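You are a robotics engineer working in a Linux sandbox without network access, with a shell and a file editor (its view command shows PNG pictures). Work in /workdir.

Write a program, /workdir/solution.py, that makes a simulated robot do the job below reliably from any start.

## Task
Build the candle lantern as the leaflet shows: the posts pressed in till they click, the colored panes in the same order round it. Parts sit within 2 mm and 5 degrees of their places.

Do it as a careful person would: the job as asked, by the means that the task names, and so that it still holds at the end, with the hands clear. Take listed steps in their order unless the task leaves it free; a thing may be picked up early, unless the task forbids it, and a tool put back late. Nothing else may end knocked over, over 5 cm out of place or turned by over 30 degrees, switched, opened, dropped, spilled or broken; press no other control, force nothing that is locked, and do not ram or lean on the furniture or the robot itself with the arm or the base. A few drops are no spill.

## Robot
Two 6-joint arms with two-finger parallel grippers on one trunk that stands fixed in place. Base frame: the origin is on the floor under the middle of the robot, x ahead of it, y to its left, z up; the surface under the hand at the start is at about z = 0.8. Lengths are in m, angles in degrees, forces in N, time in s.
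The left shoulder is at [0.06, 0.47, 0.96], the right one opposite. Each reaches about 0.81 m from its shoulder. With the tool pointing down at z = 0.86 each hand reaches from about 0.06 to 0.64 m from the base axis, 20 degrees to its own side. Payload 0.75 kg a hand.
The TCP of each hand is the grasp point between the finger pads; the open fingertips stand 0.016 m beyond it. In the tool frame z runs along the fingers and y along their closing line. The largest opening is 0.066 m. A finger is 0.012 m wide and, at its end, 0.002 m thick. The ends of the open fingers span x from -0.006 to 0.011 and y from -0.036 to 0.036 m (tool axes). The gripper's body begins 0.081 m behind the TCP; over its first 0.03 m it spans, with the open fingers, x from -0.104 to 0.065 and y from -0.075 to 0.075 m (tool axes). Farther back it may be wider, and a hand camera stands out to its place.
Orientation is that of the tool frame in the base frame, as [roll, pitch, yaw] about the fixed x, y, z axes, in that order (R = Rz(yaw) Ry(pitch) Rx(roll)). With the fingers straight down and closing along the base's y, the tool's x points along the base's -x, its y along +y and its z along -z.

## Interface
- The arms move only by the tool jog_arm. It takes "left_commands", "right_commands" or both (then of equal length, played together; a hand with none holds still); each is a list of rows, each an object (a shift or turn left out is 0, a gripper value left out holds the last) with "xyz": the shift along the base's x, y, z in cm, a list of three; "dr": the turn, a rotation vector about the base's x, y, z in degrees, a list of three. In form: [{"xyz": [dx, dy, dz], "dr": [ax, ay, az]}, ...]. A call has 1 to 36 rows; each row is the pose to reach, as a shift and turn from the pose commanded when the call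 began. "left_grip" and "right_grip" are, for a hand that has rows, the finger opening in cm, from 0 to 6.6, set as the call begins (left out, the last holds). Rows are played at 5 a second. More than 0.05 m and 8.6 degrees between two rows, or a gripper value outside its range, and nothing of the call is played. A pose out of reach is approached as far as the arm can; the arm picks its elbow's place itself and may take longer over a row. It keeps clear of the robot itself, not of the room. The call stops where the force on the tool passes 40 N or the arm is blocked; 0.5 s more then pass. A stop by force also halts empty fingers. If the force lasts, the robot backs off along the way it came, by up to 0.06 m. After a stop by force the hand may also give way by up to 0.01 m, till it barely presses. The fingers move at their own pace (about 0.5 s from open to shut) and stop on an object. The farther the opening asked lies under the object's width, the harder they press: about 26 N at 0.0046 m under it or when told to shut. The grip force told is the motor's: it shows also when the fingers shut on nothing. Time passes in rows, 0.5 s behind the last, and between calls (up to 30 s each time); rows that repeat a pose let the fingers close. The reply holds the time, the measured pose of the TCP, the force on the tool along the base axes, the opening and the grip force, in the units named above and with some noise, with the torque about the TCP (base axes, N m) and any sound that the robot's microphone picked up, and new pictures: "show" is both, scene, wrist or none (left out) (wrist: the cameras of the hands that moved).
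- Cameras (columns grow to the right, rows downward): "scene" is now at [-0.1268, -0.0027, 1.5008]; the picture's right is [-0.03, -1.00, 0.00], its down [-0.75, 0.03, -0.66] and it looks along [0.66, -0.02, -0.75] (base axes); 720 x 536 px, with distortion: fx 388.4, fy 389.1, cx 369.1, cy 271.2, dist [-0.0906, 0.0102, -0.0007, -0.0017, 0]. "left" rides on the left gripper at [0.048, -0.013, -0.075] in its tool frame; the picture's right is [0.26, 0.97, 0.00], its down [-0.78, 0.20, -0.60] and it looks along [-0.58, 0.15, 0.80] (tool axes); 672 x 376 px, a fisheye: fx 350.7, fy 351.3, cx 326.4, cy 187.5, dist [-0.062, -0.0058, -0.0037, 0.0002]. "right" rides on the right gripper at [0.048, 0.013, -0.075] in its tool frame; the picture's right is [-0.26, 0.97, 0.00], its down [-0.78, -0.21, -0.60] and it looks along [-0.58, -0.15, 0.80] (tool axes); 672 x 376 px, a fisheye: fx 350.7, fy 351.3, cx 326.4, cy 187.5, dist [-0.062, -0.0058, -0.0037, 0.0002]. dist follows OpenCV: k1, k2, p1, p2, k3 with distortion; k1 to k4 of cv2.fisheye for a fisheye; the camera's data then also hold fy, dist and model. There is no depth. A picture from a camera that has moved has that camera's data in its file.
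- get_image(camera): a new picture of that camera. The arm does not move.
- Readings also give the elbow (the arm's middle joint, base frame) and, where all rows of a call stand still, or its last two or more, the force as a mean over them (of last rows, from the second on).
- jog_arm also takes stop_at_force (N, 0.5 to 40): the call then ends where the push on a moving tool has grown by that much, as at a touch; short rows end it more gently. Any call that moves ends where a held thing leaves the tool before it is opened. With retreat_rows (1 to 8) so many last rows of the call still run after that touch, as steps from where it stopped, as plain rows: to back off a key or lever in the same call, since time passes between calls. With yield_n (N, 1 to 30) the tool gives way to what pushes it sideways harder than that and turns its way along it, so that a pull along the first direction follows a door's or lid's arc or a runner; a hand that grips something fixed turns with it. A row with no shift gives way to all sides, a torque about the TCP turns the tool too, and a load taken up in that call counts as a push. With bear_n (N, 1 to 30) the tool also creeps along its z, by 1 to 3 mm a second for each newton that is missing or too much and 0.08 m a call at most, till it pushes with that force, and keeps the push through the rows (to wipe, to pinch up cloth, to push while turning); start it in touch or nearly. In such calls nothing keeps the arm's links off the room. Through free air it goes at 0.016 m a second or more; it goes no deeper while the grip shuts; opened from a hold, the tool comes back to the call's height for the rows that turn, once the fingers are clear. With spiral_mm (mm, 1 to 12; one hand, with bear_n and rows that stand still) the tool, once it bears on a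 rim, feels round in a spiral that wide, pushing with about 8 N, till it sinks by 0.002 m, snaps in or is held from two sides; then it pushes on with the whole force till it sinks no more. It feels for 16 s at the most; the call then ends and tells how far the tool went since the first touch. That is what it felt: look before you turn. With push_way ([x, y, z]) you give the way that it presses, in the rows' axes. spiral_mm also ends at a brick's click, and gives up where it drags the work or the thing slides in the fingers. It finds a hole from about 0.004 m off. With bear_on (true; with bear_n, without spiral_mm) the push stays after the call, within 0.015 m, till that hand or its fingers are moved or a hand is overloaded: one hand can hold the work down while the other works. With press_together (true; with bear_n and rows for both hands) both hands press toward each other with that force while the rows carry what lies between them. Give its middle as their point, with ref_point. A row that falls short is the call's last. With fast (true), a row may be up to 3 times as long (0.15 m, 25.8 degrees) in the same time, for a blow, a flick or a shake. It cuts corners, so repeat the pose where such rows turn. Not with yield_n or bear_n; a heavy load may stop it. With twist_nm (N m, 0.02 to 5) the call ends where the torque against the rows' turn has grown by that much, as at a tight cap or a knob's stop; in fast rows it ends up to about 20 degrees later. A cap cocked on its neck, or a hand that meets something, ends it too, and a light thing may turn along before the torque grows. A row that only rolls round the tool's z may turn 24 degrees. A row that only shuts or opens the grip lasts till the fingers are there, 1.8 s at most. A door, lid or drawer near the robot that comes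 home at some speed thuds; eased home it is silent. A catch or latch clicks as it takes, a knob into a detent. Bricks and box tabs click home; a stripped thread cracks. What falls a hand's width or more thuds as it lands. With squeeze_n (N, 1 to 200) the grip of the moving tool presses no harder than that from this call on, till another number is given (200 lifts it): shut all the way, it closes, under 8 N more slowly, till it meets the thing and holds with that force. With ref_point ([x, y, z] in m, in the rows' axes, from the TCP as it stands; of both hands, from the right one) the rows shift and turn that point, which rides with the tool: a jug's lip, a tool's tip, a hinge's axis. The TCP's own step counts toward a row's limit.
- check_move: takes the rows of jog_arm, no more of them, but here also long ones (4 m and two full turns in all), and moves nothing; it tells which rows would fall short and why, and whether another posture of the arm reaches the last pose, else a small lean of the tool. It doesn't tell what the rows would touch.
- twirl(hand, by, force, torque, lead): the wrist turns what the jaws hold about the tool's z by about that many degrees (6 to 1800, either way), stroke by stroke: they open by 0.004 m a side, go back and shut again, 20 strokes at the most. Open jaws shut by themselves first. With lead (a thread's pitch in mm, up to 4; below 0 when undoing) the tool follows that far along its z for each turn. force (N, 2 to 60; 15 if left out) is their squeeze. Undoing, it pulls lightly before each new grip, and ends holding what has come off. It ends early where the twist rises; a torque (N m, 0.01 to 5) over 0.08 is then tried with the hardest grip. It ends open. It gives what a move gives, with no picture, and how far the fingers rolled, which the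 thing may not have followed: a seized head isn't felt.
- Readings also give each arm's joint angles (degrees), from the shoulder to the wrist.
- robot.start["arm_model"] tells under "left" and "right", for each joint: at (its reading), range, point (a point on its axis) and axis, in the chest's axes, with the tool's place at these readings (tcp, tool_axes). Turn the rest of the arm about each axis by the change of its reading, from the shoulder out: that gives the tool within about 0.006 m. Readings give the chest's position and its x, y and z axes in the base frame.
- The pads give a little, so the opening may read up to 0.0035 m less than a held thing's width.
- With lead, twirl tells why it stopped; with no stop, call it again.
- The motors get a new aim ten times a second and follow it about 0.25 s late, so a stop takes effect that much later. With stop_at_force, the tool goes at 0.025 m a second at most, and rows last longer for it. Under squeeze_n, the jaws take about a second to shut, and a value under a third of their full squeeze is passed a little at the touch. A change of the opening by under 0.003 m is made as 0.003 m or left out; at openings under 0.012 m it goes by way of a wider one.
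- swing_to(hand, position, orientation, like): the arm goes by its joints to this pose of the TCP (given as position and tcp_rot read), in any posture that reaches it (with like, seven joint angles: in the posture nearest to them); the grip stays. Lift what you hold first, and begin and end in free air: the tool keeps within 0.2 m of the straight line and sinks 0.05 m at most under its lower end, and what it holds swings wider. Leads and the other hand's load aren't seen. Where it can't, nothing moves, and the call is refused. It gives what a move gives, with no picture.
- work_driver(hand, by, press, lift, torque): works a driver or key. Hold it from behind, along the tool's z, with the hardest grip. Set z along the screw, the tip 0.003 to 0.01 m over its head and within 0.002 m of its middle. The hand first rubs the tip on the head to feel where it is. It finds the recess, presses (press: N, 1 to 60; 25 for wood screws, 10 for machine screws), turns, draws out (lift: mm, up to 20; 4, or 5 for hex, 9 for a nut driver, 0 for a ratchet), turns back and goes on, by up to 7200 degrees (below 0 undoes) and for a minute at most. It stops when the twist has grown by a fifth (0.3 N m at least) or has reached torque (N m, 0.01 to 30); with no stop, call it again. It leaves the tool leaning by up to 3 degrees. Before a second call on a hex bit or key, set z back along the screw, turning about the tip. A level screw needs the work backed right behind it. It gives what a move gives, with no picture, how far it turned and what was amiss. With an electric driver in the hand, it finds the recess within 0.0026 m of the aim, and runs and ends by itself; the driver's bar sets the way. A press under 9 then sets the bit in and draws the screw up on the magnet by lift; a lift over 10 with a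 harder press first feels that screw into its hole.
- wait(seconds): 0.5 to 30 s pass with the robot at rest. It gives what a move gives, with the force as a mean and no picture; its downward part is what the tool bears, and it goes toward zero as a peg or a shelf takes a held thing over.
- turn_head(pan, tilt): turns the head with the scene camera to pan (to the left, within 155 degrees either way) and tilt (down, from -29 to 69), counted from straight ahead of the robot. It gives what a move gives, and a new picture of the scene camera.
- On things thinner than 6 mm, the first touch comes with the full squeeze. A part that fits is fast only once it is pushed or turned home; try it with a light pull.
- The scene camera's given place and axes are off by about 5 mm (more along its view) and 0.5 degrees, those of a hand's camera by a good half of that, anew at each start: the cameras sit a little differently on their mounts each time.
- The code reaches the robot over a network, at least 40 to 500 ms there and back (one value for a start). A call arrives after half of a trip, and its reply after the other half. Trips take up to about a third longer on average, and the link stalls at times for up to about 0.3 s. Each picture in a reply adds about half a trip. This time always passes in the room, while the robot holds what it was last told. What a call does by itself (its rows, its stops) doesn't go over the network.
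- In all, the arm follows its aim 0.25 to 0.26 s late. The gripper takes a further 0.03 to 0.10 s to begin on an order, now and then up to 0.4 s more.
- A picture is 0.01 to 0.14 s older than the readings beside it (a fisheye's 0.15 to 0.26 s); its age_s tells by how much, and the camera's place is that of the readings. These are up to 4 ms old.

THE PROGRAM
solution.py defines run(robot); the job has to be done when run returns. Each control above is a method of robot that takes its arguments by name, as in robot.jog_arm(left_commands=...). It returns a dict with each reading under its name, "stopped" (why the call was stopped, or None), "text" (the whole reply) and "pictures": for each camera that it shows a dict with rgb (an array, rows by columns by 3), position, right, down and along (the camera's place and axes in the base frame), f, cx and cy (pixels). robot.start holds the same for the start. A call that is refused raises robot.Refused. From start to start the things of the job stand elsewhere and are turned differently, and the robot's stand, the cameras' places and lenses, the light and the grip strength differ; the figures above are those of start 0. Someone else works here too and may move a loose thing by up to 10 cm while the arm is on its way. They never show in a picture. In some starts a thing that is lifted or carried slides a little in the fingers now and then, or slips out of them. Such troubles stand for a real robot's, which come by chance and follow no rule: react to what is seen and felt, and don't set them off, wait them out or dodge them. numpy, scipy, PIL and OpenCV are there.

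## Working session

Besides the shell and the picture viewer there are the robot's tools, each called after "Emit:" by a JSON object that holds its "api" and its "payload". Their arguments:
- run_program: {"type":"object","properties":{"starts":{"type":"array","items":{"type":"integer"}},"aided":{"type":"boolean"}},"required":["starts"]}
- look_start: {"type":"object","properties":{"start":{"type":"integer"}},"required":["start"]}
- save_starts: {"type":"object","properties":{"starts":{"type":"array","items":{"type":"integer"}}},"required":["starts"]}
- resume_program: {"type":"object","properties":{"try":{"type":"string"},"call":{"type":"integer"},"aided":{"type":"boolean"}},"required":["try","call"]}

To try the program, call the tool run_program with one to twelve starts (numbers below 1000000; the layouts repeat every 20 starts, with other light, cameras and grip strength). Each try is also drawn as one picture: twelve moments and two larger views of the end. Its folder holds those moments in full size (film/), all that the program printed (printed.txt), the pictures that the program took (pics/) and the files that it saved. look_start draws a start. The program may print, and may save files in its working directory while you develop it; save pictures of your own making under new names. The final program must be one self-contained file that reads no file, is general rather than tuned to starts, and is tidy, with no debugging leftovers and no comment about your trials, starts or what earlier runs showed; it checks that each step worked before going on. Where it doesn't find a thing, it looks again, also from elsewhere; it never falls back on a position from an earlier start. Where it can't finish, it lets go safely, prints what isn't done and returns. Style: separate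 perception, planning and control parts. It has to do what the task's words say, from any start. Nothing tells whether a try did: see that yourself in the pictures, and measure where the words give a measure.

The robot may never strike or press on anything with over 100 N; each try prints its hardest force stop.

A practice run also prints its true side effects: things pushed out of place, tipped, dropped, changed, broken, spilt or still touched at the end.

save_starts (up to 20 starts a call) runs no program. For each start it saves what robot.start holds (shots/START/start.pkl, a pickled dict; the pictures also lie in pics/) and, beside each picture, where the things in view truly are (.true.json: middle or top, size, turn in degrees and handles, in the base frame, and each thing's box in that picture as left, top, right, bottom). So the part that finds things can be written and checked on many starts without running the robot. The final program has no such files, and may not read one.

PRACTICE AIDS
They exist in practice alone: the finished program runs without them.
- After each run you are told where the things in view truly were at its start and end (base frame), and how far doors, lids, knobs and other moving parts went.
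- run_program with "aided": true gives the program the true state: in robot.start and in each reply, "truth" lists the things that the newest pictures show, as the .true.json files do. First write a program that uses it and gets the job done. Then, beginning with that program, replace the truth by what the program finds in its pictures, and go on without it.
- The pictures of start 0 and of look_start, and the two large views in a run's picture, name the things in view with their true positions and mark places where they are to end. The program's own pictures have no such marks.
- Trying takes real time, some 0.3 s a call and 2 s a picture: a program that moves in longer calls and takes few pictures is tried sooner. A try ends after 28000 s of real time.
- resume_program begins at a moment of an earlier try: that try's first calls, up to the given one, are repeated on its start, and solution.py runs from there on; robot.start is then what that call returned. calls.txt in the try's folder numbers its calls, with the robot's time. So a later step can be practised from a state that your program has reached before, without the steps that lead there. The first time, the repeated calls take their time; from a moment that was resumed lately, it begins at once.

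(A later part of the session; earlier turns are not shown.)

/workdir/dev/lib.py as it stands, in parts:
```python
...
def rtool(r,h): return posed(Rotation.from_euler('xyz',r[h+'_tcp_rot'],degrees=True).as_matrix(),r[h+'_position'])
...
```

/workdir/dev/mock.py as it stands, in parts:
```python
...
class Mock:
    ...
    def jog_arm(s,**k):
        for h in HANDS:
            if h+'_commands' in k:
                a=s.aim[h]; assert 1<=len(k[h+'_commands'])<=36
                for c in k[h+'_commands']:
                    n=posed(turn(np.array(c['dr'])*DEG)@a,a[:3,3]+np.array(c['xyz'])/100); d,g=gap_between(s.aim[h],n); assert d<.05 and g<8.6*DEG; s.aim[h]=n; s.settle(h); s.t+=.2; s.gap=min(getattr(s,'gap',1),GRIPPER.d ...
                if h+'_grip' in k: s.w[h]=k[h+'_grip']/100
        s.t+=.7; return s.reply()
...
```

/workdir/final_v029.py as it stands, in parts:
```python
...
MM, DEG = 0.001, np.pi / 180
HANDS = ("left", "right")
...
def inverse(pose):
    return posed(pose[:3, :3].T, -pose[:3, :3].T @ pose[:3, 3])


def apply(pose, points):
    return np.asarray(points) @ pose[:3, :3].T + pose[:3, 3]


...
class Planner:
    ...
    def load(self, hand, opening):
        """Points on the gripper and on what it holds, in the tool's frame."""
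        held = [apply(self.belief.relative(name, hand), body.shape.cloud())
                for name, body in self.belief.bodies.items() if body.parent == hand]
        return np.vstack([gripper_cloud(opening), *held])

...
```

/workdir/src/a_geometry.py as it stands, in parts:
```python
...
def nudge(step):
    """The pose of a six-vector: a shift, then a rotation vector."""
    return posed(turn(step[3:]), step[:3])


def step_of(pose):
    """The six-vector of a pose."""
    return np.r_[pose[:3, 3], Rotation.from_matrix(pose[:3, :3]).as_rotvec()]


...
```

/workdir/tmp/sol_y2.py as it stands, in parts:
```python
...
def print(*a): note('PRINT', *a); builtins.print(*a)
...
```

```bash
cd /workdir && cp final_v029.py solution.py; ls runs | tr '\n' ' ' | cut -c1-3000; echo; cat > dev/slides.py <<'EOF'
"""true slide of held parts in the fingers, from aided logs"""
exec(open('/workdir/dev/lib.py').read())
import os
for run in sorted(glob.glob('runs/0[23]*')):
    if not os.path.exists(run + '/log.pkl'): continue
    L = pickle.load(open(run + '/log.pkl', 'rb')); out = []
    for h in HANDS:
        held = None; last = None
        for i, (n, k, r) in enumerate(L):
            if h + '_position' not in r or not r.get('truth'): continue
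            T = rtool(r, h); g = k.get(h + '_grip')
            if g is not None and g > 0 and held: 
                out.append((held[3], held[0][:10], held[4])); held = None
            ts = [t for t in r['truth'] if any(w in t['name'] for w in ('votive', 'pane', 'grooved', 'lantern top')) and 'board' not in t['name']]
            if g == 0 and ts:
                t = min(ts, key=lambda t: np.linalg.norm(np.array(t['centre']) - T[:3, 3]))
                if np.linalg.norm(np.array(t['centre']) - T[:3, 3]) < .06: held = [t['name'], apply(inverse(T), t['centre']), t['tilt'], i, [], T[:3, 3]]
            elif held:
                ts = [t for t in ts if t['name'] == held[0]]
                if ts:
                    t = min(ts, key=lambda t: np.linalg.norm(np.array(t['centre']) - apply(T, held[1])))
                    d = T[:3, :3] @ (apply(inverse(T), t['centre']) - held[1])
                    if len(held[4]) < 2: held[4].append((round(d[2] / MM), t['tilt']))
        if held: out.append((held[3], held[0][:10], held[4]))
    print(run[5:], ' '.join('%s%s' % (n.split()[0][:4], '/'.join('%d' % a + ('t%d' % b if b > 5 else '') for a, b in v)) for _, n, v in sorted(out)))
EOF
python3 dev/slides.py 2>&1 | cut -c1-200
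```

```text
002_start0 003_start0 004_start0 005_start0 006_start0 007_start0 008_start0 008_start11 008_start2 009_start0 009_start4 009_start8 010_start18 010_start4 011_start18 011_start4 011_start7 012_start18 012_start4 013_start4 014_start4 015_start4 016_start0 017_start4 018_start0 018_start11 018_start2 021_start1 021_start11 021_start12 021_start6 022_start11 022_start21 022_start30 022_start34 022_start35 022_start37 022_start38 022_start39 023_start21 023_start30 023_start35 023_start38 024_start13 024_start14 024_start17 024_start19 024_start32 024_start38 025_start15 025_start16 025_start20 025_start22 025_start24 025_start26 025_start27 025_start3 025_start5 025_start52 025_start58 025_start9 026_start66 026_start72 027_start60 027_start61 027_start64 027_start67 027_start68 027_start70 027_start71 027_start73 027_start74 027_start77 027_start78 027_start79 028_start80 028_start81 028_start93 029_start100 029_start101 029_start102 029_start103 029_start104 029_start105 029_start106 029_start107 029_start108 029_start109 029_start110 029_start111 030_start67 030_start70 030_start74 030_start80 030_start81 030_start93 031_start61 031_start64 031_start66 031_start68 031_start72 031_start73 032_start64 032_start70 032_start72 032_start75 032_start76 032_start82 033_start63 033_start64 033_start65 033_start75 033_start76 033_start82 034_start1003 034_start1010 034_start1012 034_start1019 035_start1019 

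021_start1 voti1t16/1 groo0/1t10 groo0/0 groo0/0t10 groo0/0 groo0 pink0/3 blue0/0 groo1 gree0/2t16 yell0/1t44
021_start11 voti0/-1 groo0/-6 groo0/-4t20 groo0/-3t10 groo0/-3t10 pink0/0t17 blue0/-2 gree0/1 yell0/1t16 lant0/3
021_start12 voti0t94/5t43 groo-1/-1 groo-1/0 groo0/0 groo1/0 groo0 pink0/1t10 blue0/-10 gree-1/-2t6 yell0/-4t17 lant0/-3
021_start6 voti0/2 groo0/5t8 groo0/3 groo0/-1 groo-4 groo0 groo0/4t20 groo0 groo0 groo0 groo0 groo0 pink-1/0 blue0/2t6 gree0/1 yell0/-1 lant-1/0
022_start11 voti0/-1 groo0/-6 groo0/-5t30 groo-1/-4t10 groo0/-3t10 pink0/1t10 blue1/1 gree0/1 yell1/1t16 lant-1/-1
022_start21 voti-1t16/0 groo0/1t10 groo-1/0 groo-1/0t8 groo0/0t12 groo0/0 pink-1/2t6 blue0/1 groo1/1 gree1/2t15 yell0/3t14 lant0/-2t44
022_start30 
022_start34 voti1/1t10 groo-1/-1t8 groo0/0t8 groo-2/-2 groo-1/-1 groo-1/-1t6 groo-1/0t8 groo0/0 pink0/2 blue0/0t6 gree0/1 yell0/2t7 lant0/3
022_start35 voti0/-5 groo0/1t11 groo0/-1 groo0/0t10 groo-1/-2 groo-1/-1 pink1/1t14 blue1/5t13 gree0/3 yell0/5 lant0/-4t19
022_start37 voti-1t18/4 groo-1/-2t10 groo-1/-1 groo-1/-1t10 groo0/2t12 groo0/0 pink0/3t18 blue0/2 gree0/3t14 groo1/1 yell0/2t6 lant0/2t35
022_start38 voti0/0 groo0/-2 groo0/-3 groo0/0 groo0/-1 groo1/0 pink1/-5t15
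022_start39 voti1/1 groo0/-2t10 groo-1/0 groo0/0t7 groo0/1 groo1/0 pink0/6t6 blue0/-1 groo0/0 groo0/0 gree0/-1 yell0/6t14 lant0/-1t44
023_start21 voti0t16/1 groo-1/1 groo0/0 groo0/1 groo-1/0t7 groo0/0 pink0/4 blue0/1 groo1/1 gree0/0 yell0/3 lant0/-2
023_start30 voti0/0 groo0/0 groo-1/-1 groo0/0t6 groo0/0 groo-1/-1 groo0/1 pink0/-1 blue0/-2 gree0/-3 pink-2/-2 yell0/-2 lant1/-2
023_start35 voti0/-1 groo0/-1 groo0/0t6 groo0/-3 groo0/-2 groo0/0 pink1/3 blue0/6 gree1/2 yell1/4 lant1/1
023_start38 voti0/0 groo-1/0 groo0/-2 groo0/0 groo-1/0 groo1/1 pink0/1
024_start13 voti-1/-1 groo0/-1 groo-1/-1 groo0/-1 groo-1/-3t6 groo1/1 pink0/0 blue0/-2 gree1/0 yell0/2 lant0/0
024_start14 voti0/1 groo-1/0 groo0/0t6 groo-1/0 groo0/-1 groo0/-1 groo0/0t6 groo0/0 pink1/3 blue0/1 gree0/1 yell0/4 lant0/0
024_start17 voti0t18/3 groo-1/0 groo0/-2 groo-1/0 groo0/0 groo0/0 pink-7/-1t7 blue0/-1 gree-2/0 groo1/1 yell0/1 lant0/4
024_start19 voti0/0 groo0/0t8 groo0/0 groo0/0 groo0/1 groo0/0 pink-1/7 blue0/-3 groo2/2 groo0/0 gree-1/-2 yell0/8 lant1/-9
024_start32 voti1t94/4 groo0/0 groo0/-4 groo0/0 groo0/0 groo0/0 pink0/-2
024_start38 voti1/0 groo0/-1 groo-1/-1 groo-1/0 groo-1/0 groo1/1 pink1/-1 blue1/-13t36 gree0/-2
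025_start15 voti0/-1 groo0/-1 groo0/-1t6 groo-1/-1 groo-1/-2 groo0/0 pink1/4 blue1/7 gree0/2 yell0/5 lant0/1
025_start16 voti0/-2 groo-1/-1 groo0/0 groo0/-1 groo0/1t6 groo0/0 pink0/2 blue0/3 gree0/3 yell0/6 lant0/0
025_start20 voti0/-2 groo0/-1 groo0/-1 groo-1/-2 groo0/-1 groo0/0 pink0/0 blue0/-1 gree0/0 yell0/0 lant0/0
025_start22 voti0t19/7 groo-1/-1 groo-1/0 groo-1/0 groo0/3 groo0/0 pink0/0 blue-1/-1 gree0/0 yell0/0 lant0/0
025_start24 voti0/-1 groo-1/-1 groo-1/-2 groo0/-4 groo0/-4 groo-1/0 pink0/-1 blue-1/-10 gree0/-4 yell1/6t43 lant1/1
025_start26 voti-1/1 groo-1/-1 groo0/2 groo-1/-1 groo0/0 groo0/1 groo-1/-1 groo0/0 pink1/1 blue0/1 gree0/0 yell0/2 lant0/0
025_start27 voti0/-2 groo-1/0 groo0/0t6 groo0/-2t8 groo10/10 groo-1/0 groo0/0 pink0/-1 blue0/-1 gree0/-2 yell0/1 lant0/0
025_start3 voti0/1 groo-1/0 groo-1/0 groo-1/0 groo0/-1 groo0/0 pink0/-1 blue0/-1 gree0/1 yell0/-11 lant0/-6
025_start5 voti0/-4t18 groo0/-1 groo0/-1 groo0/0 groo0/-1 groo0/0 pink0/-1 blue1/-2 gree0/-2 yell0/-3 lant0/0
025_start52 voti0t94/4 groo-1/0 groo0/0 groo0/-1 groo0/-5 groo0/0 pink0/-2 blue0/-11 gree0/0 yell0/-18 lant0/-9t8
025_start58 voti0/1 groo0/0 groo0/-1 groo0/0 groo0/0 groo0/0 pink0/-2 blue0/-7t39 gree-1/-3 yell0/-1 lant0/-4
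025_start9 voti0t17/0 groo0/0 groo-1/-2 groo-1/-2 groo-1/-5t8 groo0/0 pink0/1 blue0/2 gree0/1 yell0/1t11 lant0/0
026_start66 voti0/1 groo0/3 groo-1/2 groo-1/-1 groo0/0 groo-1/2 groo0/-1
026_start72 voti0t94/3 groo0/0 groo0/0 groo0/-1 groo0/-1
027_start60 voti1/-1 groo-1/0 groo0/-2 groo-1/-2 groo0/-2 groo0/0 pink0/-1 blue1/0 gree0/-1 yell0/0 lant-1/-1
027_start61 voti0t16/1 groo0/0 groo-1/-2 groo0/0 groo-1/0t6 groo1/0 groo0/0 pink0/5 blue-1/1 gree0/1 groo0/0 yell0/1 lant0/2
027_start64 voti0/-1 groo0/-2 groo-1/-4 groo-1/-2 groo-1/-4 groo0/0 pink0/1t44 blue0/-3 gree0/-20 yell0/1t9 lant-1/-1
027_start67 voti0/-1 groo0/0 groo0/1t6 groo0/0t8 groo-2/-2 groo0/0 groo0/1 groo0/0 pink0/-2 blue0/1 gree0/-1 yell1/-1 lant0/0
027_start68 voti0/1t9 groo0/1 groo0/0 groo-1/0 groo-1/1 groo0/1 groo0/0 pink0/7t40 blue0/-3 gree1/-10 yell0/7t7 lant0/-10t12
027_start70 voti0/0 groo0/0 groo-1/-1 groo0/0t9 groo0/0 groo0/-1 groo1/1 pink0/-1 blue0/-2 gree1/-3 pink-1/-1 yell0/-3 lant0/-3
027_start71 voti0/-51 voti1/-1 groo1/-8 groo-1/-3 groo-1/-7 groo-1/-1 pink0/0 blue0/0 gree1/0 yell0/1 lant0/0
027_start73 voti0/-1 groo0/-1 groo-1/-1 groo0/-1 groo0/-3 groo1/1 pink0/-1 blue0/-1 gree0/-1 yell0/3 lant0/1
027_start74 voti-1/0 groo0/0 groo0/-1t6 groo-1/-1 groo0/-1 groo-1/-1 groo0/0t6 groo0/0 pink0/2 blue1/-4 gree0/1 yell0/2 lant0/0
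027_start77 voti-1t18/3 groo0/0 groo-1/-1 groo-1/2 groo0/-1 groo0/0 pink0/8 blue0/2 gree0/1 groo1/1 yell0/3 lant-1/4
027_start78 voti0/0 groo-1/0 groo0/0 groo0/0 groo-1/0 groo1/1 pink1/-1 blue0/-8t38 gree0/-3 yell0/0 lant0/-3
027_start79 voti0/0 groo-1/-1t8 groo0/-1 groo0/-1 groo-1/1 groo0/0 pink0/9 blue0/-7t34 groo3/3 groo0/0 gree0/-3 yell0/6 lant1/6
028_start80 voti0/-1t6 groo-1/-1
028_start81 voti0t16/0 groo-1/0 groo0/0 groo-1/1t6 groo0/0 groo0/0
028_start93 voti0/-3 groo0/0
030_start67 voti-14/-16 voti1/-4 groo0/0 groo0t12/1 groo0t57/1t37
030_start70 voti0/0 voti-17t93
030_start74 voti0/0 voti1/-146t94 voti1t93/3 groo0/0 groo0t90/-2t23 groo0/0
030_start80 voti0/0
030_start81 voti1t16/0t14 voti0/0 groo0/-1 groo-26t90 groo1t90/-2t40 groo0/0
030_start93 voti0/0 voti voti0/-2 groo0/-1 groo0t90/9t41 groo-1/-1
031_start61 voti0t16/0t11 voti0/-2 groo0/0 groo0t90/-4 groo0/0
031_start64 voti0/0 voti0/-1 groo0/-1 groo0t91/-22 groo-1/-4
031_start66 voti0/0
031_start68 voti0/1 voti0/-106 voti0/-1 groo0/0 groo0t30/-2
031_start72 voti0t94/2t83
031_start73 voti0/0 voti0/-1 groo0/0 groo0t90/7 groo-1/-1
032_start64 voti0/0 voti0/0 groo-1/-2 groo0t90/0t88 groo2t89/-4 groo-1/-3
032_start70 voti0/0
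032_start72 voti0t94/2t81 voti-1t94/2 groo-1/0
032_start75 voti0/1 voti0t93/2t89 voti0t93/6t9 groo-1/0 groo0t90/-1 groo-1/-1
032_start76 voti0/-1 voti1t179/-9t176
032_start82 voti0t19/0t22 voti0t94/-8t89 voti0t94/-13 groo0/-1 groo-1t90/-13 groo0/-1
033_start63 voti0/0
033_start64 voti0/1 voti0/-1 groo-1/-1 groo1t91/1t89 groo0t90/-9 groo0/-4
033_start65 voti1/1t11 voti1t93/1t89 voti1t93/1t91 voti0t92/11t18 groo-1/-1
033_start75 voti0/0
033_start76 voti0/0
033_start82 voti0/0t8 voti0/-4 groo0/0 groo0t95/-17t16 groo0/2t9
034_start1003 voti0/1 groo0/0 groo0/0 groo0/0 groo0/0 groo1/0 pink0/1 blue0/-4t14 gree0/-1 yell1/-1 lant0/-1
034_start1010 voti0/-1 groo0/0 groo-1/-2 groo0/0 groo0/0 groo-1/-1 groo-1/0 pink0/-1 blue0/-1 gree0/-4 pink-1/-1 yell0/-2 lant0/-2
034_start1012 voti0t94/4 groo0/0 groo-3/-3 groo-1/-1t6 groo0/-1 groo0/0 pink0/-5 blue1/-3 gree-4/-4 yell1/-17 lant0/-8t12
034_start1019 voti0/0 groo0/0 groo-1/-1 groo-1/-1t16 groo0/-2 groo-1/-1 groo0/0 groo0/0 pink0/7 blue0/-23t59
```

```bash
cd /workdir && cat > dev/slides.py <<'EOF'
"""slide of held parts in the fingers as the cameras saw it, between the lift and the first hover"""
exec(open('/workdir/dev/lib.py').read())
for run in sorted(glob.glob('runs/02[4-7]*') + glob.glob('runs/034*')) if len(sys.argv) < 2 else sys.argv[1:]:
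    seq = []
    for f in sorted(glob.glob(run + '/bel_*.pkl')):
        hand, names, before = pickle.load(open(f, 'rb')); mean, cov, blocks, bodies, joints, openings, mounts = pickle.loads(before)
        for n, b in bodies.items():
            if b[1] in HANDS:
                rel = nudge(mean[blocks[n]]) @ b[0]
                if not seq or seq[-1][0] != n or not np.allclose(seq[-1][1], b[0]): seq.append([n, b[0], []])
                seq[-1][2].append(rel)
    out = []
    for n, _, rels in seq:
        if len(rels) < 6: out.append(n[:3] + '?'); continue
        d = [step_of(inverse(inverse(rels[0])) @ inverse(r)) for r in (rels[1], rels[min(7, len(rels) - 1)])]
        s = d[1] - d[0]
        out.append('%s %.0f,%.0f|%.0f' % (n[:3], np.linalg.norm(d[0][:3]) / MM, np.linalg.norm(s[:3]) / MM, np.linalg.norm(s[3:]) / DEG))
    print(run[5:].ljust(14), '  '.join(out))
EOF
python3 dev/slides.py 2>&1 | cut -c1-200
```

```text
024_start13    can 1,0|0  fir 1,0|0  sec 1,0|0  thi 1,0|0  fou 1,1|0  pin 0,0|0  blu 1,1|1  gre 1,0|0  yel 1,0|1  top 3,0|0
024_start14    can 1,1|1  fir 1,0|0  sec 1,0|0  thi 0,1|1  fou 1,2|1  pin 1,2|0  blu 2,2|0  gre 1,3|0  yel 6,1|0  top 1,0|0
024_start17    can 1,0|0  fir 1,0|1  sec 2,2|0  thi 1,0|0  fou 1,2|1  pin 8,4|8  blu 1,1|1  gre 2,2|4  yel 3,3|2  top 1,0|0
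024_start19    can 1,0|0  fir 1,1|0  sec 1,1|1  thi 2,0|0  fou 2,0|0  pin 0,1|0  blu 0,1|0  gre 1,1|0  yel 0,1|0  top 0,0|0
024_start32    can 1,0|2  fir 1,0|0  sec 1,3|0  thi 0,0|0  fou 1,0|0  pin 2,0|0
024_start38    can 1,0|0  fir 1,0|0  sec 1,0|0  thi 1,0|1  fou 1,0|0  pin 1,1|1  blu 1,9|3  gre 2,0|0
025_start15    can 1,0|0  fir 1,0|0  sec 1,0|1  thi 1,0|1  fou 0,1|0  pin 2,2|1  blu 0,2|1  gre 1,1|1  yel 2,1|1  top 1,0|0
025_start16    can 1,0|0  fir 1,0|0  sec 1,0|0  thi 1,0|0  fou 0,1|0  pin 0,1|0  blu 3,0|0  gre 2,1|0  yel 2,1|1  top 1,0|0
025_start20    can 1,0|0  fir 0,0|0  sec 1,0|0  thi 1,0|0  fou 1,0|0  pin 0,0|0  blu 1,2|1  gre 2,1|0  yel 1,1|2  top 3,0|0
025_start22    can 1,0|0  fir 1,2|1  sec 1,0|0  thi 1,0|1  fou 1,0|0  pin 2,1|0  blu 1,2|1  gre 1,1|0  yel 4,5|4  top 1,0|0
025_start24    can 1,0|0  fir 1,0|0  sec 1,0|0  thi 2,0|1  fou 1,0|0  pin 1,0|1  blu 0,1|1  gre 1,1|1  yel 6,6|0  top 3,0|0
025_start26    can 1,0|0  fir 1,1|1  sec 1,1|1  thi 1,0|1  fou 2,0|0  pin 1,2|0  blu 2,2|0  gre 1,2|2  yel 2,2|1  top 1,0|0
025_start27    can 1,0|0  fir 1,0|0  sec 1,1|1  thi 0,0|0  fou 2,1|1  pin 0,0|0  blu 1,2|0  gre 1,0|2  yel 1,0|0  top 3,0|0
025_start3     can 1,0|0  fir 0,0|0  sec 1,0|1  thi 1,0|1  fou 1,1|0  pin 0,1|1  blu 1,3|2  gre 1,1|0  yel 3,3|3  top 1,0|0
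025_start5     can 1,0|0  fir 1,1|2  sec 1,0|1  thi 1,0|0  fou 1,0|1  pin 1,2|0  blu 1,2|2  gre 1,1|0  yel 2,2|3  top 3,0|0
025_start52    can 1,0|1  fir 1,0|0  sec 0,0|0  thi 0,0|0  fou 1,4|1  pin 1,0|0  blu 1,6|4  gre 1,1|0  yel 1,4|2  top 2,1|9
025_start58    can 1,0|0  fir 1,0|1  sec 1,0|0  thi 1,0|0  fou 1,0|0  pin 1,0|2  blu 2,2|1  gre 1,1|0  yel 2,3|1  top 1,0|0
025_start9     can 1,0|0  fir 0,0|1  sec 1,0|0  thi 0,0|1  fou 1,1|0  pin 1,3|1  blu 3,4|1  gre 1,0|0  yel 2,2|1  top 0,0|0
026_start66    can 1,0|0  fir 1,0|0  sec 1,1|1  thi 2,0|0  fou 1,0|0
026_start72    can 2,0|0  fir 1,0|0  sec 1,0|0  thi 1,0|0  fou 1,0|0
027_start60    can 1,0|0  fir 1,0|0  sec 1,0|0  thi 1,0|0  fou 1,1|1  pin 1,1|0  blu 1,4|2  gre 2,1|1  yel 1,1|1  top 0,0|0
027_start61    can 2,0|0  fir 1,0|0  sec 1,3|1  thi 2,0|0  fou 1,1|0  pin 2,2|0  blu 1,0|0  gre 1,1|0  yel 1,0|0  top 1,0|0
027_start64    can 1,0|0  fir 1,2|4  sec 1,1|0  thi 2,0|0  fou 1,2|1  pin 1,4|5  blu 1,1|0  gre 0,4|6  yel 1,0|0  top 1,0|0
027_start67    can 1,0|0  fir 3,0|0  sec 1,0|0  thi 1,1|0  fou 2,0|0  pin 1,1|0  blu 4,4|1  gre 1,1|2  yel 1,2|3  top 2,0|0
027_start68    can 1,2|0  fir 1,0|0  sec 1,0|0  thi 1,0|0  fou 2,1|0  pin 1,3|2  blu 1,3|1  gre 3,5|1  yel 2,0|0  top 1,10|15
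027_start70    can 1,0|0  fir 1,0|0  sec 1,1|0  thi 1,0|0  fou 1,0|0  pin 0,0|1  blu 0,1|1  gre 0,1|1  yel 1,0|0  top 1,0|0
027_start71    can?  can 1,0|0  fir 0,1|1  sec 1,1|1  thi 1,5|0  fou 1,0|0  pin 0,1|0  blu 2,1|0  gre 1,1|1  yel 4,1|1  top 1,1|1
027_start73    can 1,0|0  fir 1,0|0  sec 2,0|0  thi 1,0|0  fou 1,0|0  pin 3,3|0  blu 1,2|1  gre 0,1|1  yel 0,3|1  top 4,0|0
027_start74    can 1,1|2  fir 0,1|0  sec 1,0|0  thi 1,0|0  fou 2,0|0  pin 1,1|0  blu 2,4|2  gre 2,2|1  yel 3,2|1  top 1,0|0
027_start77    can 1,5|0  fir 1,0|0  sec 1,0|0  thi 2,0|1  fou 2,0|0  pin 1,0|0  blu 0,1|0  gre 1,1|4  yel 2,1|1  top 1,0|0
027_start78    can 1,0|0  fir 0,0|1  sec 1,0|0  thi 1,0|0  fou 2,0|0  pin 1,1|0  blu 1,1|1  gre 1,0|0  yel 2,4|1  top 3,0|0
027_start79    can 2,0|0  fir 1,0|0  sec 1,0|0  thi 1,0|0  fou 1,1|1  pin 1,0|0  blu 1,1|1  gre 2,2|0  yel 1,0|0  top 1,0|0
034_start1003  can 1,0|0  fir 1,0|0  sec 1,0|0  thi 1,0|0  fou 1,0|0  pin 1,1|0  blu 2,2|1  gre 1,0|0  yel 3,3|5  top 1,0|0
034_start1010  can 0,0|0  fir 1,0|0  sec 1,1|0  thi 1,0|1  fou 0,0|0  pin 1,0|0  blu 0,1|1  gre 2,1|0  yel 1,0|0  top 6,0|1
034_start1012  can 2,0|0  fir 1,0|0  sec 2,0|0  thi 1,1|6  fou 1,0|0  pin 1,1|4  blu 3,3|0  gre 1,1|0  yel 1,4|1  top 1,2|13
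034_start1019  can 1,0|0  fir 2,0|0  sec 1,0|1  thi 1,3|19  thi 1,4|2  fou 1,0|0  pin 1,0|0  blu 1,15|10
```

```bash
cd /workdir && cat > tmp/t2.py <<'EOF'
import glob, pickle, os, numpy as np
for run in sorted(glob.glob('runs/0*')):
    if not os.path.exists(run + '/log.pkl'): continue
    L = pickle.load(open(run + '/log.pkl', 'rb')); grips = 0; g = None
    for i, (n, k, r) in enumerate(L):
        for h in ('left', 'right'):
            if k.get(h + '_grip') == 0: grips += 1; g = (h, r['time_s'], r[h + '_position'])
        s = r.get('stopped')
        if s and 'force' not in s and 'push' not in s and g and 'spiral' not in str(k):
            print(run[5:], i, 'grip no', grips, g, '-> t', r['time_s'], r[g[0] + '_position'], s[:150])
EOF
python3 tmp/t2.py | cut -c1-300; cat runs/029_start109/printed.txt; grep -c . runs/029_start109/calls.txt; head -40 runs/029_start109/calls.txt | tr '\n' ';'
```

```text
022_start38 699 grip no 7 ('right', 359.5, [0.4325, -0.2284, 0.8924]) -> t 1115.3 [0.2889, -0.0206, 1.1046] stopped in row 34 (right hand): the held thing left the tool; the commanded pose is now the measured one
024_start38 355 grip no 9 ('right', 628.5, [0.3899, -0.2607, 0.8982]) -> t 647.6 [0.2918, 0.0271, 1.0389] stopped in row 4 (left hand): the arm was blocked (hand on the other arm); the commanded pose is now the measured one
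024_start38 369 grip no 9 ('right', 628.5, [0.3899, -0.2607, 0.8982]) -> t 710.1 [0.297, 0.0242, 1.0355] stopped in row 36 (left hand): the arm was blocked (hand on the other arm); the commanded pose is now the measured one
024_start38 383 grip no 9 ('right', 628.5, [0.3899, -0.2607, 0.8982]) -> t 770.6 [0.2979, 0.0279, 1.0343] stopped in row 36 (left hand): the arm was blocked; the commanded pose is now the measured one
024_start38 397 grip no 9 ('right', 628.5, [0.3899, -0.2607, 0.8982]) -> t 831.9 [0.298, 0.0284, 1.0348] stopped in row 36 (left hand): the arm was blocked; the commanded pose is now the measured one
024_start38 411 grip no 9 ('right', 628.5, [0.3899, -0.2607, 0.8982]) -> t 895.9 [0.2963, 0.0253, 1.0348] stopped in row 36 (left hand): the arm was blocked (hand on the other arm); the commanded pose is now the measured one
027_start71 38 grip no 2 ('left', 99.9, [0.3129, 0.2062, 0.8503]) -> t 104.8 [0.343, 0.1441, 0.9011] stopped in row 6 (left hand): the held thing left the tool; the commanded pose is now the measured one
030_start74 53 grip no 3 ('left', 134.2, [0.502, 0.303, 0.8497]) -> t 139.4 [0.5025, 0.3043, 0.9913] stopped in row 7 (left hand): the held thing left the tool; the commanded pose is now the measured one
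031_start64 131 grip no 6 ('left', 362.6, [0.4806, 0.2014, 0.8232]) -> t 377.2 [0.3623, 0.3182, 0.9757] stopped in row 10 (left hand): the arm was blocked (hand on something outside); the commanded pose is now the measured one
031_start68 56 grip no 3 ('left', 158.2, [0.3596, 0.4309, 0.8475]) -> t 163.3 [0.3581, 0.432, 0.9537] stopped in row 5 (left hand): the held thing left the tool; the commanded pose is now the measured one
While fitting the candle: the left arm was stopped: stopped in row 5 (left hand): the held thing left the tool; the commanded pose is now the measured one.
The lantern is built.
538
1 6.1 s jog_arm;2 6.9 s swing_to;3 14.6 s jog_arm;4 15.4 s swing_to;5 16.7 s turn_head;6 42.0 s jog_arm;7 42.1 s get_image;8 47.5 s jog_arm;9 47.7 s get_image;10 54.1 s jog_arm;11 54.2 s get_image;12 59.5 s jog_arm;13 59.6 s get_image;14 68.9 s jog_arm;15 69.0 s get_image;16 71.3 s jog_arm;17 71.4 s get_image;18 74.3 s jog_arm;19 75.9 s jog_arm;20 77.9 s jog_arm;21 79.3 s jog_arm;22 80.4 s jog_arm;23 82.0 s jog_arm;24 83.9 s jog_arm;25 85.7 s jog_arm;26 92.1 s jog_arm;27 92.3 s get_image;28 103.3 s jog_arm;29 103.4 s get_image;30 106.0 s jog_arm;31 106.2 s get_image;32 109.7 s jog_arm;33 111.3 s jog_arm;34 113.2 s jog_arm;35 113.3 s get_image;36 116.8 s jog_arm;37 118.4 s jog_arm;38 119.2 s swing_to;39 123.1 s jog_arm;40 123.9 s swing_to;
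```

```bash
cd /workdir && ls runs/035_start1019 runs/035_start1019/*/ && python3 - <<'EOF'
import cv2, glob, numpy as np
fs = sorted(glob.glob('/workdir/runs/035_start1019/pics/*.png'))
print(fs)
ims = [cv2.imread(f) for f in fs[-2:]]
a = cv2.resize(ims[0][150:330, 380:620], None, fx=3.5, fy=3.5, interpolation=cv2.INTER_CUBIC) if ims[0].shape[0] > 400 else ims[0]
b = cv2.resize(ims[1], None, fx=1.25, fy=1.25)[::-1, ::-1]
M = np.zeros((max(a.shape[0], b.shape[0]), a.shape[1] + b.shape[1], 3), np.uint8); M[:a.shape[0], :a.shape[1]] = a; M[:b.shape[0], a.shape[1]:] = b
cv2.imwrite('/workdir/tmp/a.png', M)
EOF
```

```text
runs/035_start1019:
calls.txt
film
film.png
pics
printed.txt
solution.py

runs/035_start1019/film/:
00_0s.png
01_42s.png
02_78s.png
03_111s.png
04_145s.png
05_190s.png
06_268s.png
07_333s.png
08_423s.png
09_530s.png
10_661s.png
11_750s.png

runs/035_start1019/pics/:
365_right.json
365_right.png
366_scene.json
366_scene.png
367_right.json
367_right.png
['/workdir/runs/035_start1019/pics/365_right.png', '/workdir/runs/035_start1019/pics/366_scene.png', '/workdir/runs/035_start1019/pics/367_right.png']
```

View /workdir/tmp/a.png

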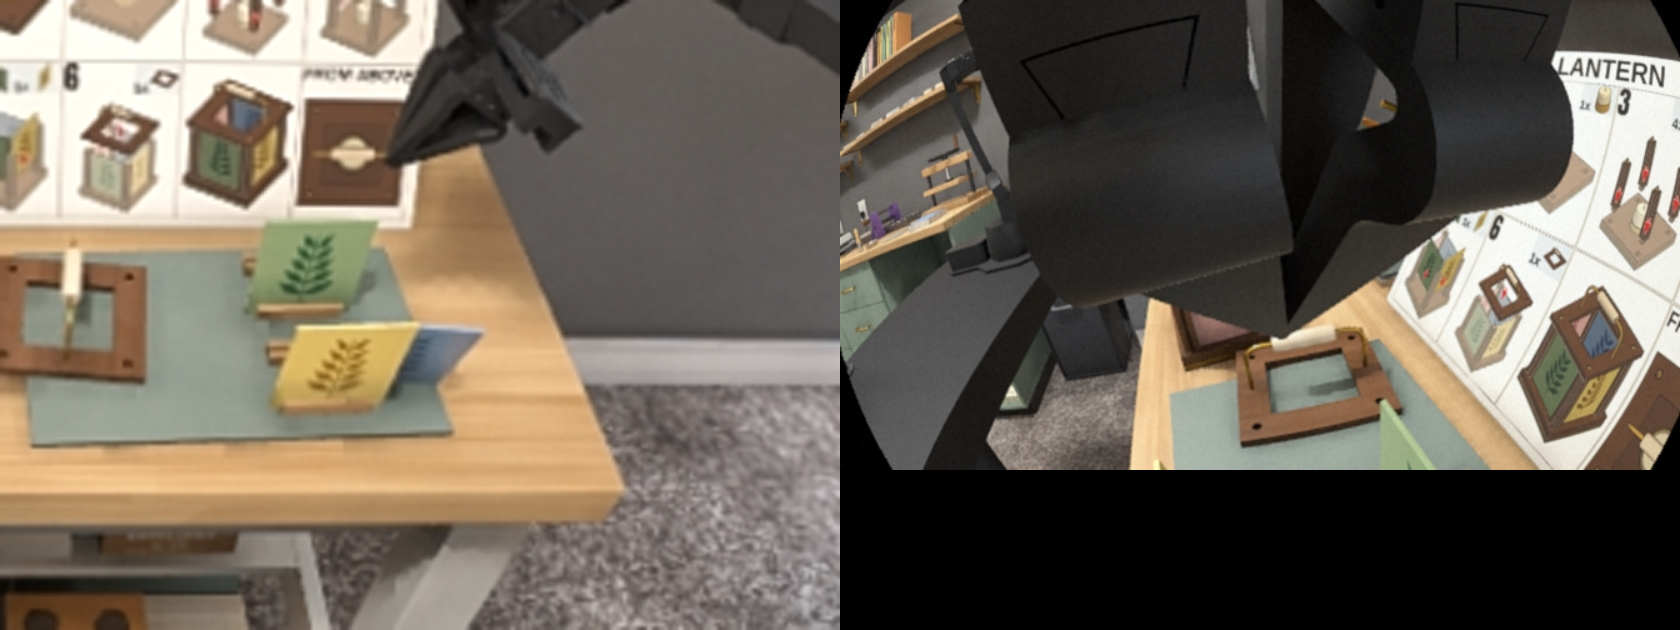

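```bash
cd /workdir && python3 - <<'EOF'
open('solution.py','w').write('''
def run(robot):
    def show(r): print(r.get('time_s'), r.get('right_position'), r.get('right_width'), r.get('right_grasp_force'), r.get('right_contact_force'), r.get('stopped'), r.get('heard'), [(t['centre'], t['yaw'], t['tilt']) for t in r.get('truth', []) if t['name'] == 'blue pane'])
    for k in range(12):
        show(robot.jog_arm(right_commands=[{'xyz': [0, 0, 1.0], 'dr': [0, 0, 0]}]))
    for k in range(3):
        show(robot.wait(seconds=1))
    for k in range(8):
        show(robot.jog_arm(right_commands=[{'xyz': [0, 2.0, 0], 'dr': [0, 0, 0]}]))
''')
EOF
```

```text
(no output)
```

Emit:
{"api": "resume_program", "payload": {"try": "034_start1019", "call": 321, "aided": true}}

```text
start 1019: the program ran to its end; ended at 768 s after 23 calls; force stops 0; side effects: lantern blue is still touched; picture: runs/036_start1019/film.png
truly, at the start (base frame, m): lantern plinth middle [0.527, 0.084, 0.809], turned -27.0 degrees; votive candle middle [0.453, 0.225, 0.832], turned -140.0 degrees; blue pane middle [0.503, -0.279, 0.857], turned -88.0 degrees; pink pane middle [0.603, -0.275, 0.857], turned -88.0 degrees; yellow pane middle [0.453, -0.281, 0.857], turned -88.0 degrees; green pane middle [0.553, -0.277, 0.857], turned -88.0 degrees; lantern top middle [0.543, -0.09, 0.836], turned -6.0 degrees; grooved post middle [0.576, 0.475, 0.87], turned -90.0 degrees; grooved post middle [0.575, 0.405, 0.87], turned -90.0 degrees; grooved post middle [0.575, 0.335, 0.87], turned -90.0 degrees; grooved post middle [0.574, 0.265, 0.87], turned -90.0 degrees
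truly, at the end (base frame, m): lantern plinth middle [0.487, 0.052, 0.809], turned -84.0 degrees; votive candle middle [0.486, 0.052, 0.831], turned -140.0 degrees; blue pane middle [0.506, -0.121, 0.991], turned -89.0 degrees; pink pane middle [0.491, 0.004, 0.867], turned -174.0 degrees; yellow pane middle [0.453, -0.281, 0.857], turned -88.0 degrees; green pane middle [0.553, -0.277, 0.857], turned -88.0 degrees; lantern top middle [0.542, -0.09, 0.836], turned -6.0 degrees; grooved post middle [0.444, -0.001, 0.869], turned 97.0 degrees; grooved post middle [0.434, 0.095, 0.869], turned 96.0 degrees; grooved post middle [0.54, 0.01, 0.869], turned -84.0 degrees; grooved post middle [0.529, 0.105, 0.869], turned -84.0 degrees; pane board middle [0.526, -0.213, 0.81], turned -88.0 degrees; leaflet middle [0.758, -0.19, 0.933], turned -90.0 degrees; open ink pad middle [0.705, 0.11, 0.807], turned -90.0 degrees; post board middle [0.519, 0.371, 0.81], turned -91.0 degrees
748.2 [0.5035, -0.2982, 0.9297] 0.0022 0.1 [0.9, -0.3, -3.6] None None [([0.498, -0.278, 0.884], -88.0, 1)]
749.0 [0.5035, -0.2982, 0.9396] 0.002 23.7 [0.1, 0.5, -3.4] None None [([0.499, -0.281, 0.885], -88.0, 6)]
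749.8 [0.5042, -0.2981, 0.9493] 0.002 23.9 [1.1, 0.4, -4.2] None None [([0.499, -0.281, 0.895], -88.0, 6)]
750.6 [0.5046, -0.2981, 0.9596] 0.002 23.6 [0.8, 0.3, -2.9] None None [([0.5, -0.281, 0.905], -88.0, 6)]
751.4 [0.5056, -0.2979, 0.969] 0.002 23.9 [0.4, 1.0, -5.0] None None [([0.501, -0.281, 0.914], -88.0, 6)]
752.2 [0.5049, -0.2982, 0.9792] 0.002 23.7 [0.0, 0.5, -4.3] None None [([0.501, -0.281, 0.924], -88.0, 6)]
753.0 [0.5061, -0.2981, 0.9894] 0.002 23.8 [1.4, 0.2, -2.7] None None [([0.502, -0.281, 0.934], -88.0, 6)]
753.7 [0.5065, -0.2981, 0.9985] 0.002 24.1 [1.0, 0.1, -2.3] None None [([0.503, -0.281, 0.944], -89.0, 6)]
754.6 [0.5058, -0.2983, 1.0077] 0.002 24.3 [0.1, 0.0, -3.8] None None [([0.502, -0.281, 0.953], -88.0, 6)]
755.4 [0.5069, -0.2982, 1.0181] 0.002 23.6 [0.0, 0.3, -3.2] None None [([0.503, -0.281, 0.963], -89.0, 6)]
756.2 [0.5073, -0.2982, 1.0272] 0.002 24.4 [0.5, 1.1, -2.9] None None [([0.504, -0.281, 0.972], -89.0, 6)]
757.0 [0.5086, -0.298, 1.0383] 0.002 24.1 [-0.1, 0.0, -3.0] None None [([0.505, -0.28, 0.983], -89.0, 6)]
758.5 [0.5086, -0.2982, 1.0391] 0.002 24.2 [0.7, 0.4, -2.9] None None [([0.505, -0.28, 0.984], -89.0, 6)]
760.1 [0.5087, -0.2982, 1.0396] 0.002 23.9 [0.1, 0.1, -2.4] None None [([0.506, -0.28, 0.984], -89.0, 6)]
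761.7 [0.5086, -0.298, 1.0398] 0.002 24.0 [1.0, -0.2, -3.1] None None [([0.506, -0.28, 0.985], -89.0, 6)]
762.5 [0.506, -0.2784, 1.041] 0.002 24.5 [-0.7, 0.1, -2.8] None None [([0.503, -0.261, 0.986], -89.0, 6)]
763.2 [0.5051, -0.2592, 1.0475] 0.002 24.0 [-6.6, -0.8, -2.6] None None [([0.503, -0.242, 0.992], -89.0, 6)]
764.0 [0.5061, -0.2395, 1.0487] 0.002 24.0 [-6.9, -0.9, -2.5] None None [([0.504, -0.222, 0.993], -89.0, 6)]
764.8 [0.5051, -0.2194, 1.0474] 0.002 23.9 [-7.3, -2.3, -2.7] None None [([0.503, -0.202, 0.992], -89.0, 6)]
765.6 [0.5059, -0.1994, 1.0476] 0.002 24.1 [-7.0, -3.1, -2.2] None None [([0.504, -0.182, 0.992], -89.0, 6)]
766.4 [0.5065, -0.1785, 1.0469] 0.002 24.1 [-7.3, -3.5, -3.0] None None [([0.505, -0.161, 0.991], -89.0, 7)]
767.2 [0.507, -0.1592, 1.046] 0.002 23.7 [-7.2, -2.8, -3.1] None None [([0.506, -0.141, 0.99], -89.0, 7)]
768.0 [0.5067, -0.1392, 1.0469] 0.002 24.2 [-8.5, -3.3, -2.4] None None [([0.506, -0.121, 0.991], -89.0, 7)]
```

```bash
cd /workdir && cat > solution.py <<'EOF'
def run(robot):
    def show(r): print(r.get('time_s'), r.get('right_position'), r.get('right_width'), r.get('right_grasp_force'), r.get('stopped'), [(t['centre'], t['yaw'], t['tilt']) for t in r.get('truth', []) if t['name'] == 'blue pane'])
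    show(robot.jog_arm(right_commands=[{'xyz': [0, 0, 1.0 * k], 'dr': [0, 0, 0]} for k in range(1, 13)]))
    show(robot.wait(seconds=1))
EOF
```

```text
(no output)
```

Emit:
{"api": "resume_program", "payload": {"try": "034_start1019", "call": 321, "aided": true}}

```text
start 1019: the program ran to its end; ended at 752 s after 2 calls; force stops 0; side effects: lantern blue is still touched; picture: runs/037_start1019/film.png
truly, at the start (base frame, m): lantern plinth middle [0.527, 0.084, 0.809], turned -27.0 degrees; votive candle middle [0.453, 0.225, 0.832], turned -140.0 degrees; blue pane middle [0.503, -0.279, 0.857], turned -88.0 degrees; pink pane middle [0.603, -0.275, 0.857], turned -88.0 degrees; yellow pane middle [0.453, -0.281, 0.857], turned -88.0 degrees; green pane middle [0.553, -0.277, 0.857], turned -88.0 degrees; lantern top middle [0.543, -0.09, 0.836], turned -6.0 degrees; grooved post middle [0.576, 0.475, 0.87], turned -90.0 degrees; grooved post middle [0.575, 0.405, 0.87], turned -90.0 degrees; grooved post middle [0.575, 0.335, 0.87], turned -90.0 degrees; grooved post middle [0.574, 0.265, 0.87], turned -90.0 degrees
truly, at the end (base frame, m): lantern plinth middle [0.487, 0.052, 0.809], turned -84.0 degrees; votive candle middle [0.486, 0.052, 0.831], turned -140.0 degrees; blue pane middle [0.505, -0.286, 0.973], turned -89.0 degrees; pink pane middle [0.491, 0.004, 0.867], turned -174.0 degrees; yellow pane middle [0.453, -0.281, 0.857], turned -88.0 degrees; green pane middle [0.553, -0.277, 0.857], turned -88.0 degrees; lantern top middle [0.542, -0.09, 0.836], turned -6.0 degrees; grooved post middle [0.444, -0.001, 0.869], turned 97.0 degrees; grooved post middle [0.434, 0.095, 0.869], turned 96.0 degrees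; grooved post middle [0.54, 0.01, 0.869], turned -84.0 degrees; grooved post middle [0.529, 0.105, 0.869], turned -84.0 degrees; pane board middle [0.526, -0.213, 0.81], turned -88.0 degrees; leaflet middle [0.758, -0.19, 0.933], turned -90.0 degrees; post board middle [0.519, 0.371, 0.81], turned -91.0 degrees
750.4 [0.5083, -0.298, 1.0389] 0.002 23.4 None [([0.505, -0.286, 0.972], -89.0, 14)]
752.0 [0.5082, -0.2979, 1.04] 0.002 24.2 None [([0.505, -0.286, 0.973], -89.0, 14)]
```

```bash
cd /workdir && cat > solution.py <<'EOF'
def run(robot):
    def show(r): print(r.get('time_s'), r.get('right_position'), r.get('right_width'), r.get('right_grasp_force'), r.get('stopped'), [(t['centre'], t['yaw'], t['tilt']) for t in r.get('truth', []) if t['name'] == 'blue pane'])
    for k in range(2): show(robot.wait(seconds=1))
    show(robot.jog_arm(right_commands=[{'xyz': [0, 0, 0.5 * k], 'dr': [0, 0, 0]} for k in range(1, 25)]))
    show(robot.wait(seconds=1))
EOF
```

```text
(no output)
```

Emit:
{"api": "resume_program", "payload": {"try": "034_start1019", "call": 321, "aided": true}}

```text
start 1019: the program ran to its end; ended at 758 s after 4 calls; force stops 0; side effects: lantern blue is still touched; picture: runs/038_start1019/film.png
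truly, at the start (base frame, m): lantern plinth middle [0.527, 0.084, 0.809], turned -27.0 degrees; votive candle middle [0.453, 0.225, 0.832], turned -140.0 degrees; blue pane middle [0.503, -0.279, 0.857], turned -88.0 degrees; pink pane middle [0.603, -0.275, 0.857], turned -88.0 degrees; yellow pane middle [0.453, -0.281, 0.857], turned -88.0 degrees; green pane middle [0.553, -0.277, 0.857], turned -88.0 degrees; lantern top middle [0.543, -0.09, 0.836], turned -6.0 degrees; grooved post middle [0.576, 0.475, 0.87], turned -90.0 degrees; grooved post middle [0.575, 0.405, 0.87], turned -90.0 degrees; grooved post middle [0.575, 0.335, 0.87], turned -90.0 degrees; grooved post middle [0.574, 0.265, 0.87], turned -90.0 degrees
truly, at the end (base frame, m): lantern plinth middle [0.487, 0.052, 0.809], turned -84.0 degrees; votive candle middle [0.486, 0.052, 0.831], turned -140.0 degrees; blue pane middle [0.505, -0.286, 0.978], turned -89.0 degrees; pink pane middle [0.491, 0.004, 0.867], turned -174.0 degrees; yellow pane middle [0.453, -0.281, 0.857], turned -88.0 degrees; green pane middle [0.553, -0.277, 0.857], turned -88.0 degrees; lantern top middle [0.542, -0.09, 0.836], turned -6.0 degrees; grooved post middle [0.444, -0.001, 0.869], turned 97.0 degrees; grooved post middle [0.434, 0.095, 0.869], turned 96.0 degrees; grooved post middle [0.54, 0.01, 0.869], turned -84.0 degrees; grooved post middle [0.529, 0.105, 0.869], turned -84.0 degrees; pane board middle [0.526, -0.213, 0.81], turned -88.0 degrees; leaflet middle [0.758, -0.19, 0.933], turned -90.0 degrees; post board middle [0.519, 0.371, 0.81], turned -91.0 degrees
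749.0 [0.5068, -0.2985, 0.9271] 0.002 23.4 None [([0.503, -0.278, 0.882], -89.0, 0)]
750.5 [0.5067, -0.2985, 0.9271] 0.002 23.7 None [([0.503, -0.278, 0.882], -89.0, 0)]
755.9 [0.5086, -0.2978, 1.0387] 0.002 24.1 None [([0.505, -0.286, 0.978], -89.0, 7)]
757.5 [0.5089, -0.2979, 1.0393] 0.002 24.1 None [([0.505, -0.286, 0.978], -89.0, 7)]
```

```bash
cd /workdir && cat > solution.py <<'EOF'
import numpy as np
def run(robot):
    def show(r): print(r.get('time_s'), r.get('right_position'), r.get('right_width'), r.get('right_grasp_force'), r.get('stopped'), [(t['centre'], t['yaw'], t['tilt']) for t in r.get('truth', []) if t['name'] == 'blue pane'])
    z = 12 * (1 - np.cos(np.linspace(0, np.pi, 13)[1:])) / 2
    show(robot.jog_arm(right_commands=[{'xyz': [0, 0, float(k)], 'dr': [0, 0, 0]} for k in z]))
    for k in range(6):
        show(robot.jog_arm(right_commands=[{'xyz': [0, (-1) ** k * 2.5 * j, 0], 'dr': [0, 0, 0]} for j in range(1, 7)]))
EOF
```

```text
(no output)
```

Emit:
{"api": "resume_program", "payload": {"try": "034_start1019", "call": 321, "aided": true}}

```text
start 1019: the program ran to its end; ended at 761 s after 7 calls; force stops 0; side effects: lantern blue is still touched; picture: runs/039_start1019/film.png
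truly, at the start (base frame, m): lantern plinth middle [0.527, 0.084, 0.809], turned -27.0 degrees; votive candle middle [0.453, 0.225, 0.832], turned -140.0 degrees; blue pane middle [0.503, -0.279, 0.857], turned -88.0 degrees; pink pane middle [0.603, -0.275, 0.857], turned -88.0 degrees; yellow pane middle [0.453, -0.281, 0.857], turned -88.0 degrees; green pane middle [0.553, -0.277, 0.857], turned -88.0 degrees; lantern top middle [0.543, -0.09, 0.836], turned -6.0 degrees; grooved post middle [0.576, 0.475, 0.87], turned -90.0 degrees; grooved post middle [0.575, 0.405, 0.87], turned -90.0 degrees; grooved post middle [0.575, 0.335, 0.87], turned -90.0 degrees; grooved post middle [0.574, 0.265, 0.87], turned -90.0 degrees
truly, at the end (base frame, m): lantern plinth middle [0.487, 0.052, 0.809], turned -84.0 degrees; votive candle middle [0.486, 0.052, 0.831], turned -140.0 degrees; blue pane middle [0.507, -0.285, 0.974], turned -89.0 degrees; pink pane middle [0.491, 0.004, 0.867], turned -174.0 degrees; yellow pane middle [0.453, -0.281, 0.857], turned -88.0 degrees; green pane middle [0.553, -0.277, 0.857], turned -88.0 degrees; lantern top middle [0.542, -0.09, 0.836], turned -6.0 degrees; grooved post middle [0.444, -0.001, 0.869], turned 97.0 degrees; grooved post middle [0.434, 0.095, 0.869], turned 96.0 degrees; grooved post middle [0.54, 0.01, 0.869], turned -84.0 degrees; grooved post middle [0.529, 0.105, 0.869], turned -84.0 degrees; pane board middle [0.526, -0.213, 0.81], turned -88.0 degrees; leaflet middle [0.758, -0.19, 0.933], turned -90.0 degrees; post board middle [0.519, 0.371, 0.81], turned -91.0 degrees
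750.4 [0.5083, -0.298, 1.039] 0.0018 23.4 None [([0.504, -0.285, 0.969], -89.0, 12)]
752.2 [0.5055, -0.1486, 1.0474] 0.0018 23.8 None [([0.504, -0.135, 0.977], -89.0, 13)]
753.9 [0.5103, -0.2977, 1.0433] 0.0018 24.1 None [([0.507, -0.285, 0.973], -89.0, 13)]
755.7 [0.5047, -0.1485, 1.0485] 0.0018 24.1 None [([0.504, -0.135, 0.978], -89.0, 13)]
757.5 [0.5103, -0.2982, 1.0439] 0.0018 24.2 None [([0.507, -0.285, 0.974], -89.0, 13)]
759.3 [0.5063, -0.1494, 1.0477] 0.0018 23.7 None [([0.505, -0.136, 0.977], -89.0, 13)]
761.1 [0.5103, -0.2983, 1.044] 0.0018 24.3 None [([0.507, -0.285, 0.974], -89.0, 13)]
```

```bash
cd /workdir && python3 - <<'EOF'
import pickle, numpy as np
L=pickle.load(open('runs/027_start71/log.pkl','rb'))
for k in range(35,39): print(k, L[k][0], L[k][2].get('time_s'), L[k][2].get('left_position'))
rows=L[38][1]['left_commands']
print([np.round(r['xyz'],1).tolist() for r in rows[:8]])
open('solution.py','w').write('''
import numpy as np
ROWS = np.array(%r)
def run(robot):
    def show(r): print(r.get('time_s'), r.get('left_position'), r.get('left_width'), r.get('left_grasp_force'), r.get('stopped'), [(t['centre'], t['yaw'], t['tilt']) for t in r.get('truth', []) if t['name'] == 'votive candle'])
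    P = np.vstack([np.zeros(6), ROWS]); s = np.linspace(0, len(ROWS), 37)[1:]
    Q = np.array([np.interp(s, np.arange(len(P)), P[:, k]) for k in range(6)]).T
    show(robot.jog_arm(left_commands=[{'xyz': q[:3].tolist(), 'dr': q[3:].tolist()} for q in Q]))
    show(robot.wait(seconds=1))
''' % [r['xyz'] + r['dr'] for r in rows[:8]])
EOF
```

```text
35 jog_arm 99.9 [0.3129, 0.2062, 0.8503]
36 jog_arm 101.7 [0.313, 0.2062, 0.8648]
37 get_image None None
38 jog_arm 104.8 [0.343, 0.1441, 0.9011]
[[0.2, -0.2, 1.5], [0.2, -0.2, 1.5], [0.9, -1.9, 1.4], [1.8, -3.6, 2.2], [2.5, -5.2, 3.0], [3.1, -6.8, 3.8], [3.6, -8.4, 4.6], [4.1, -9.9, 5.4]]
```

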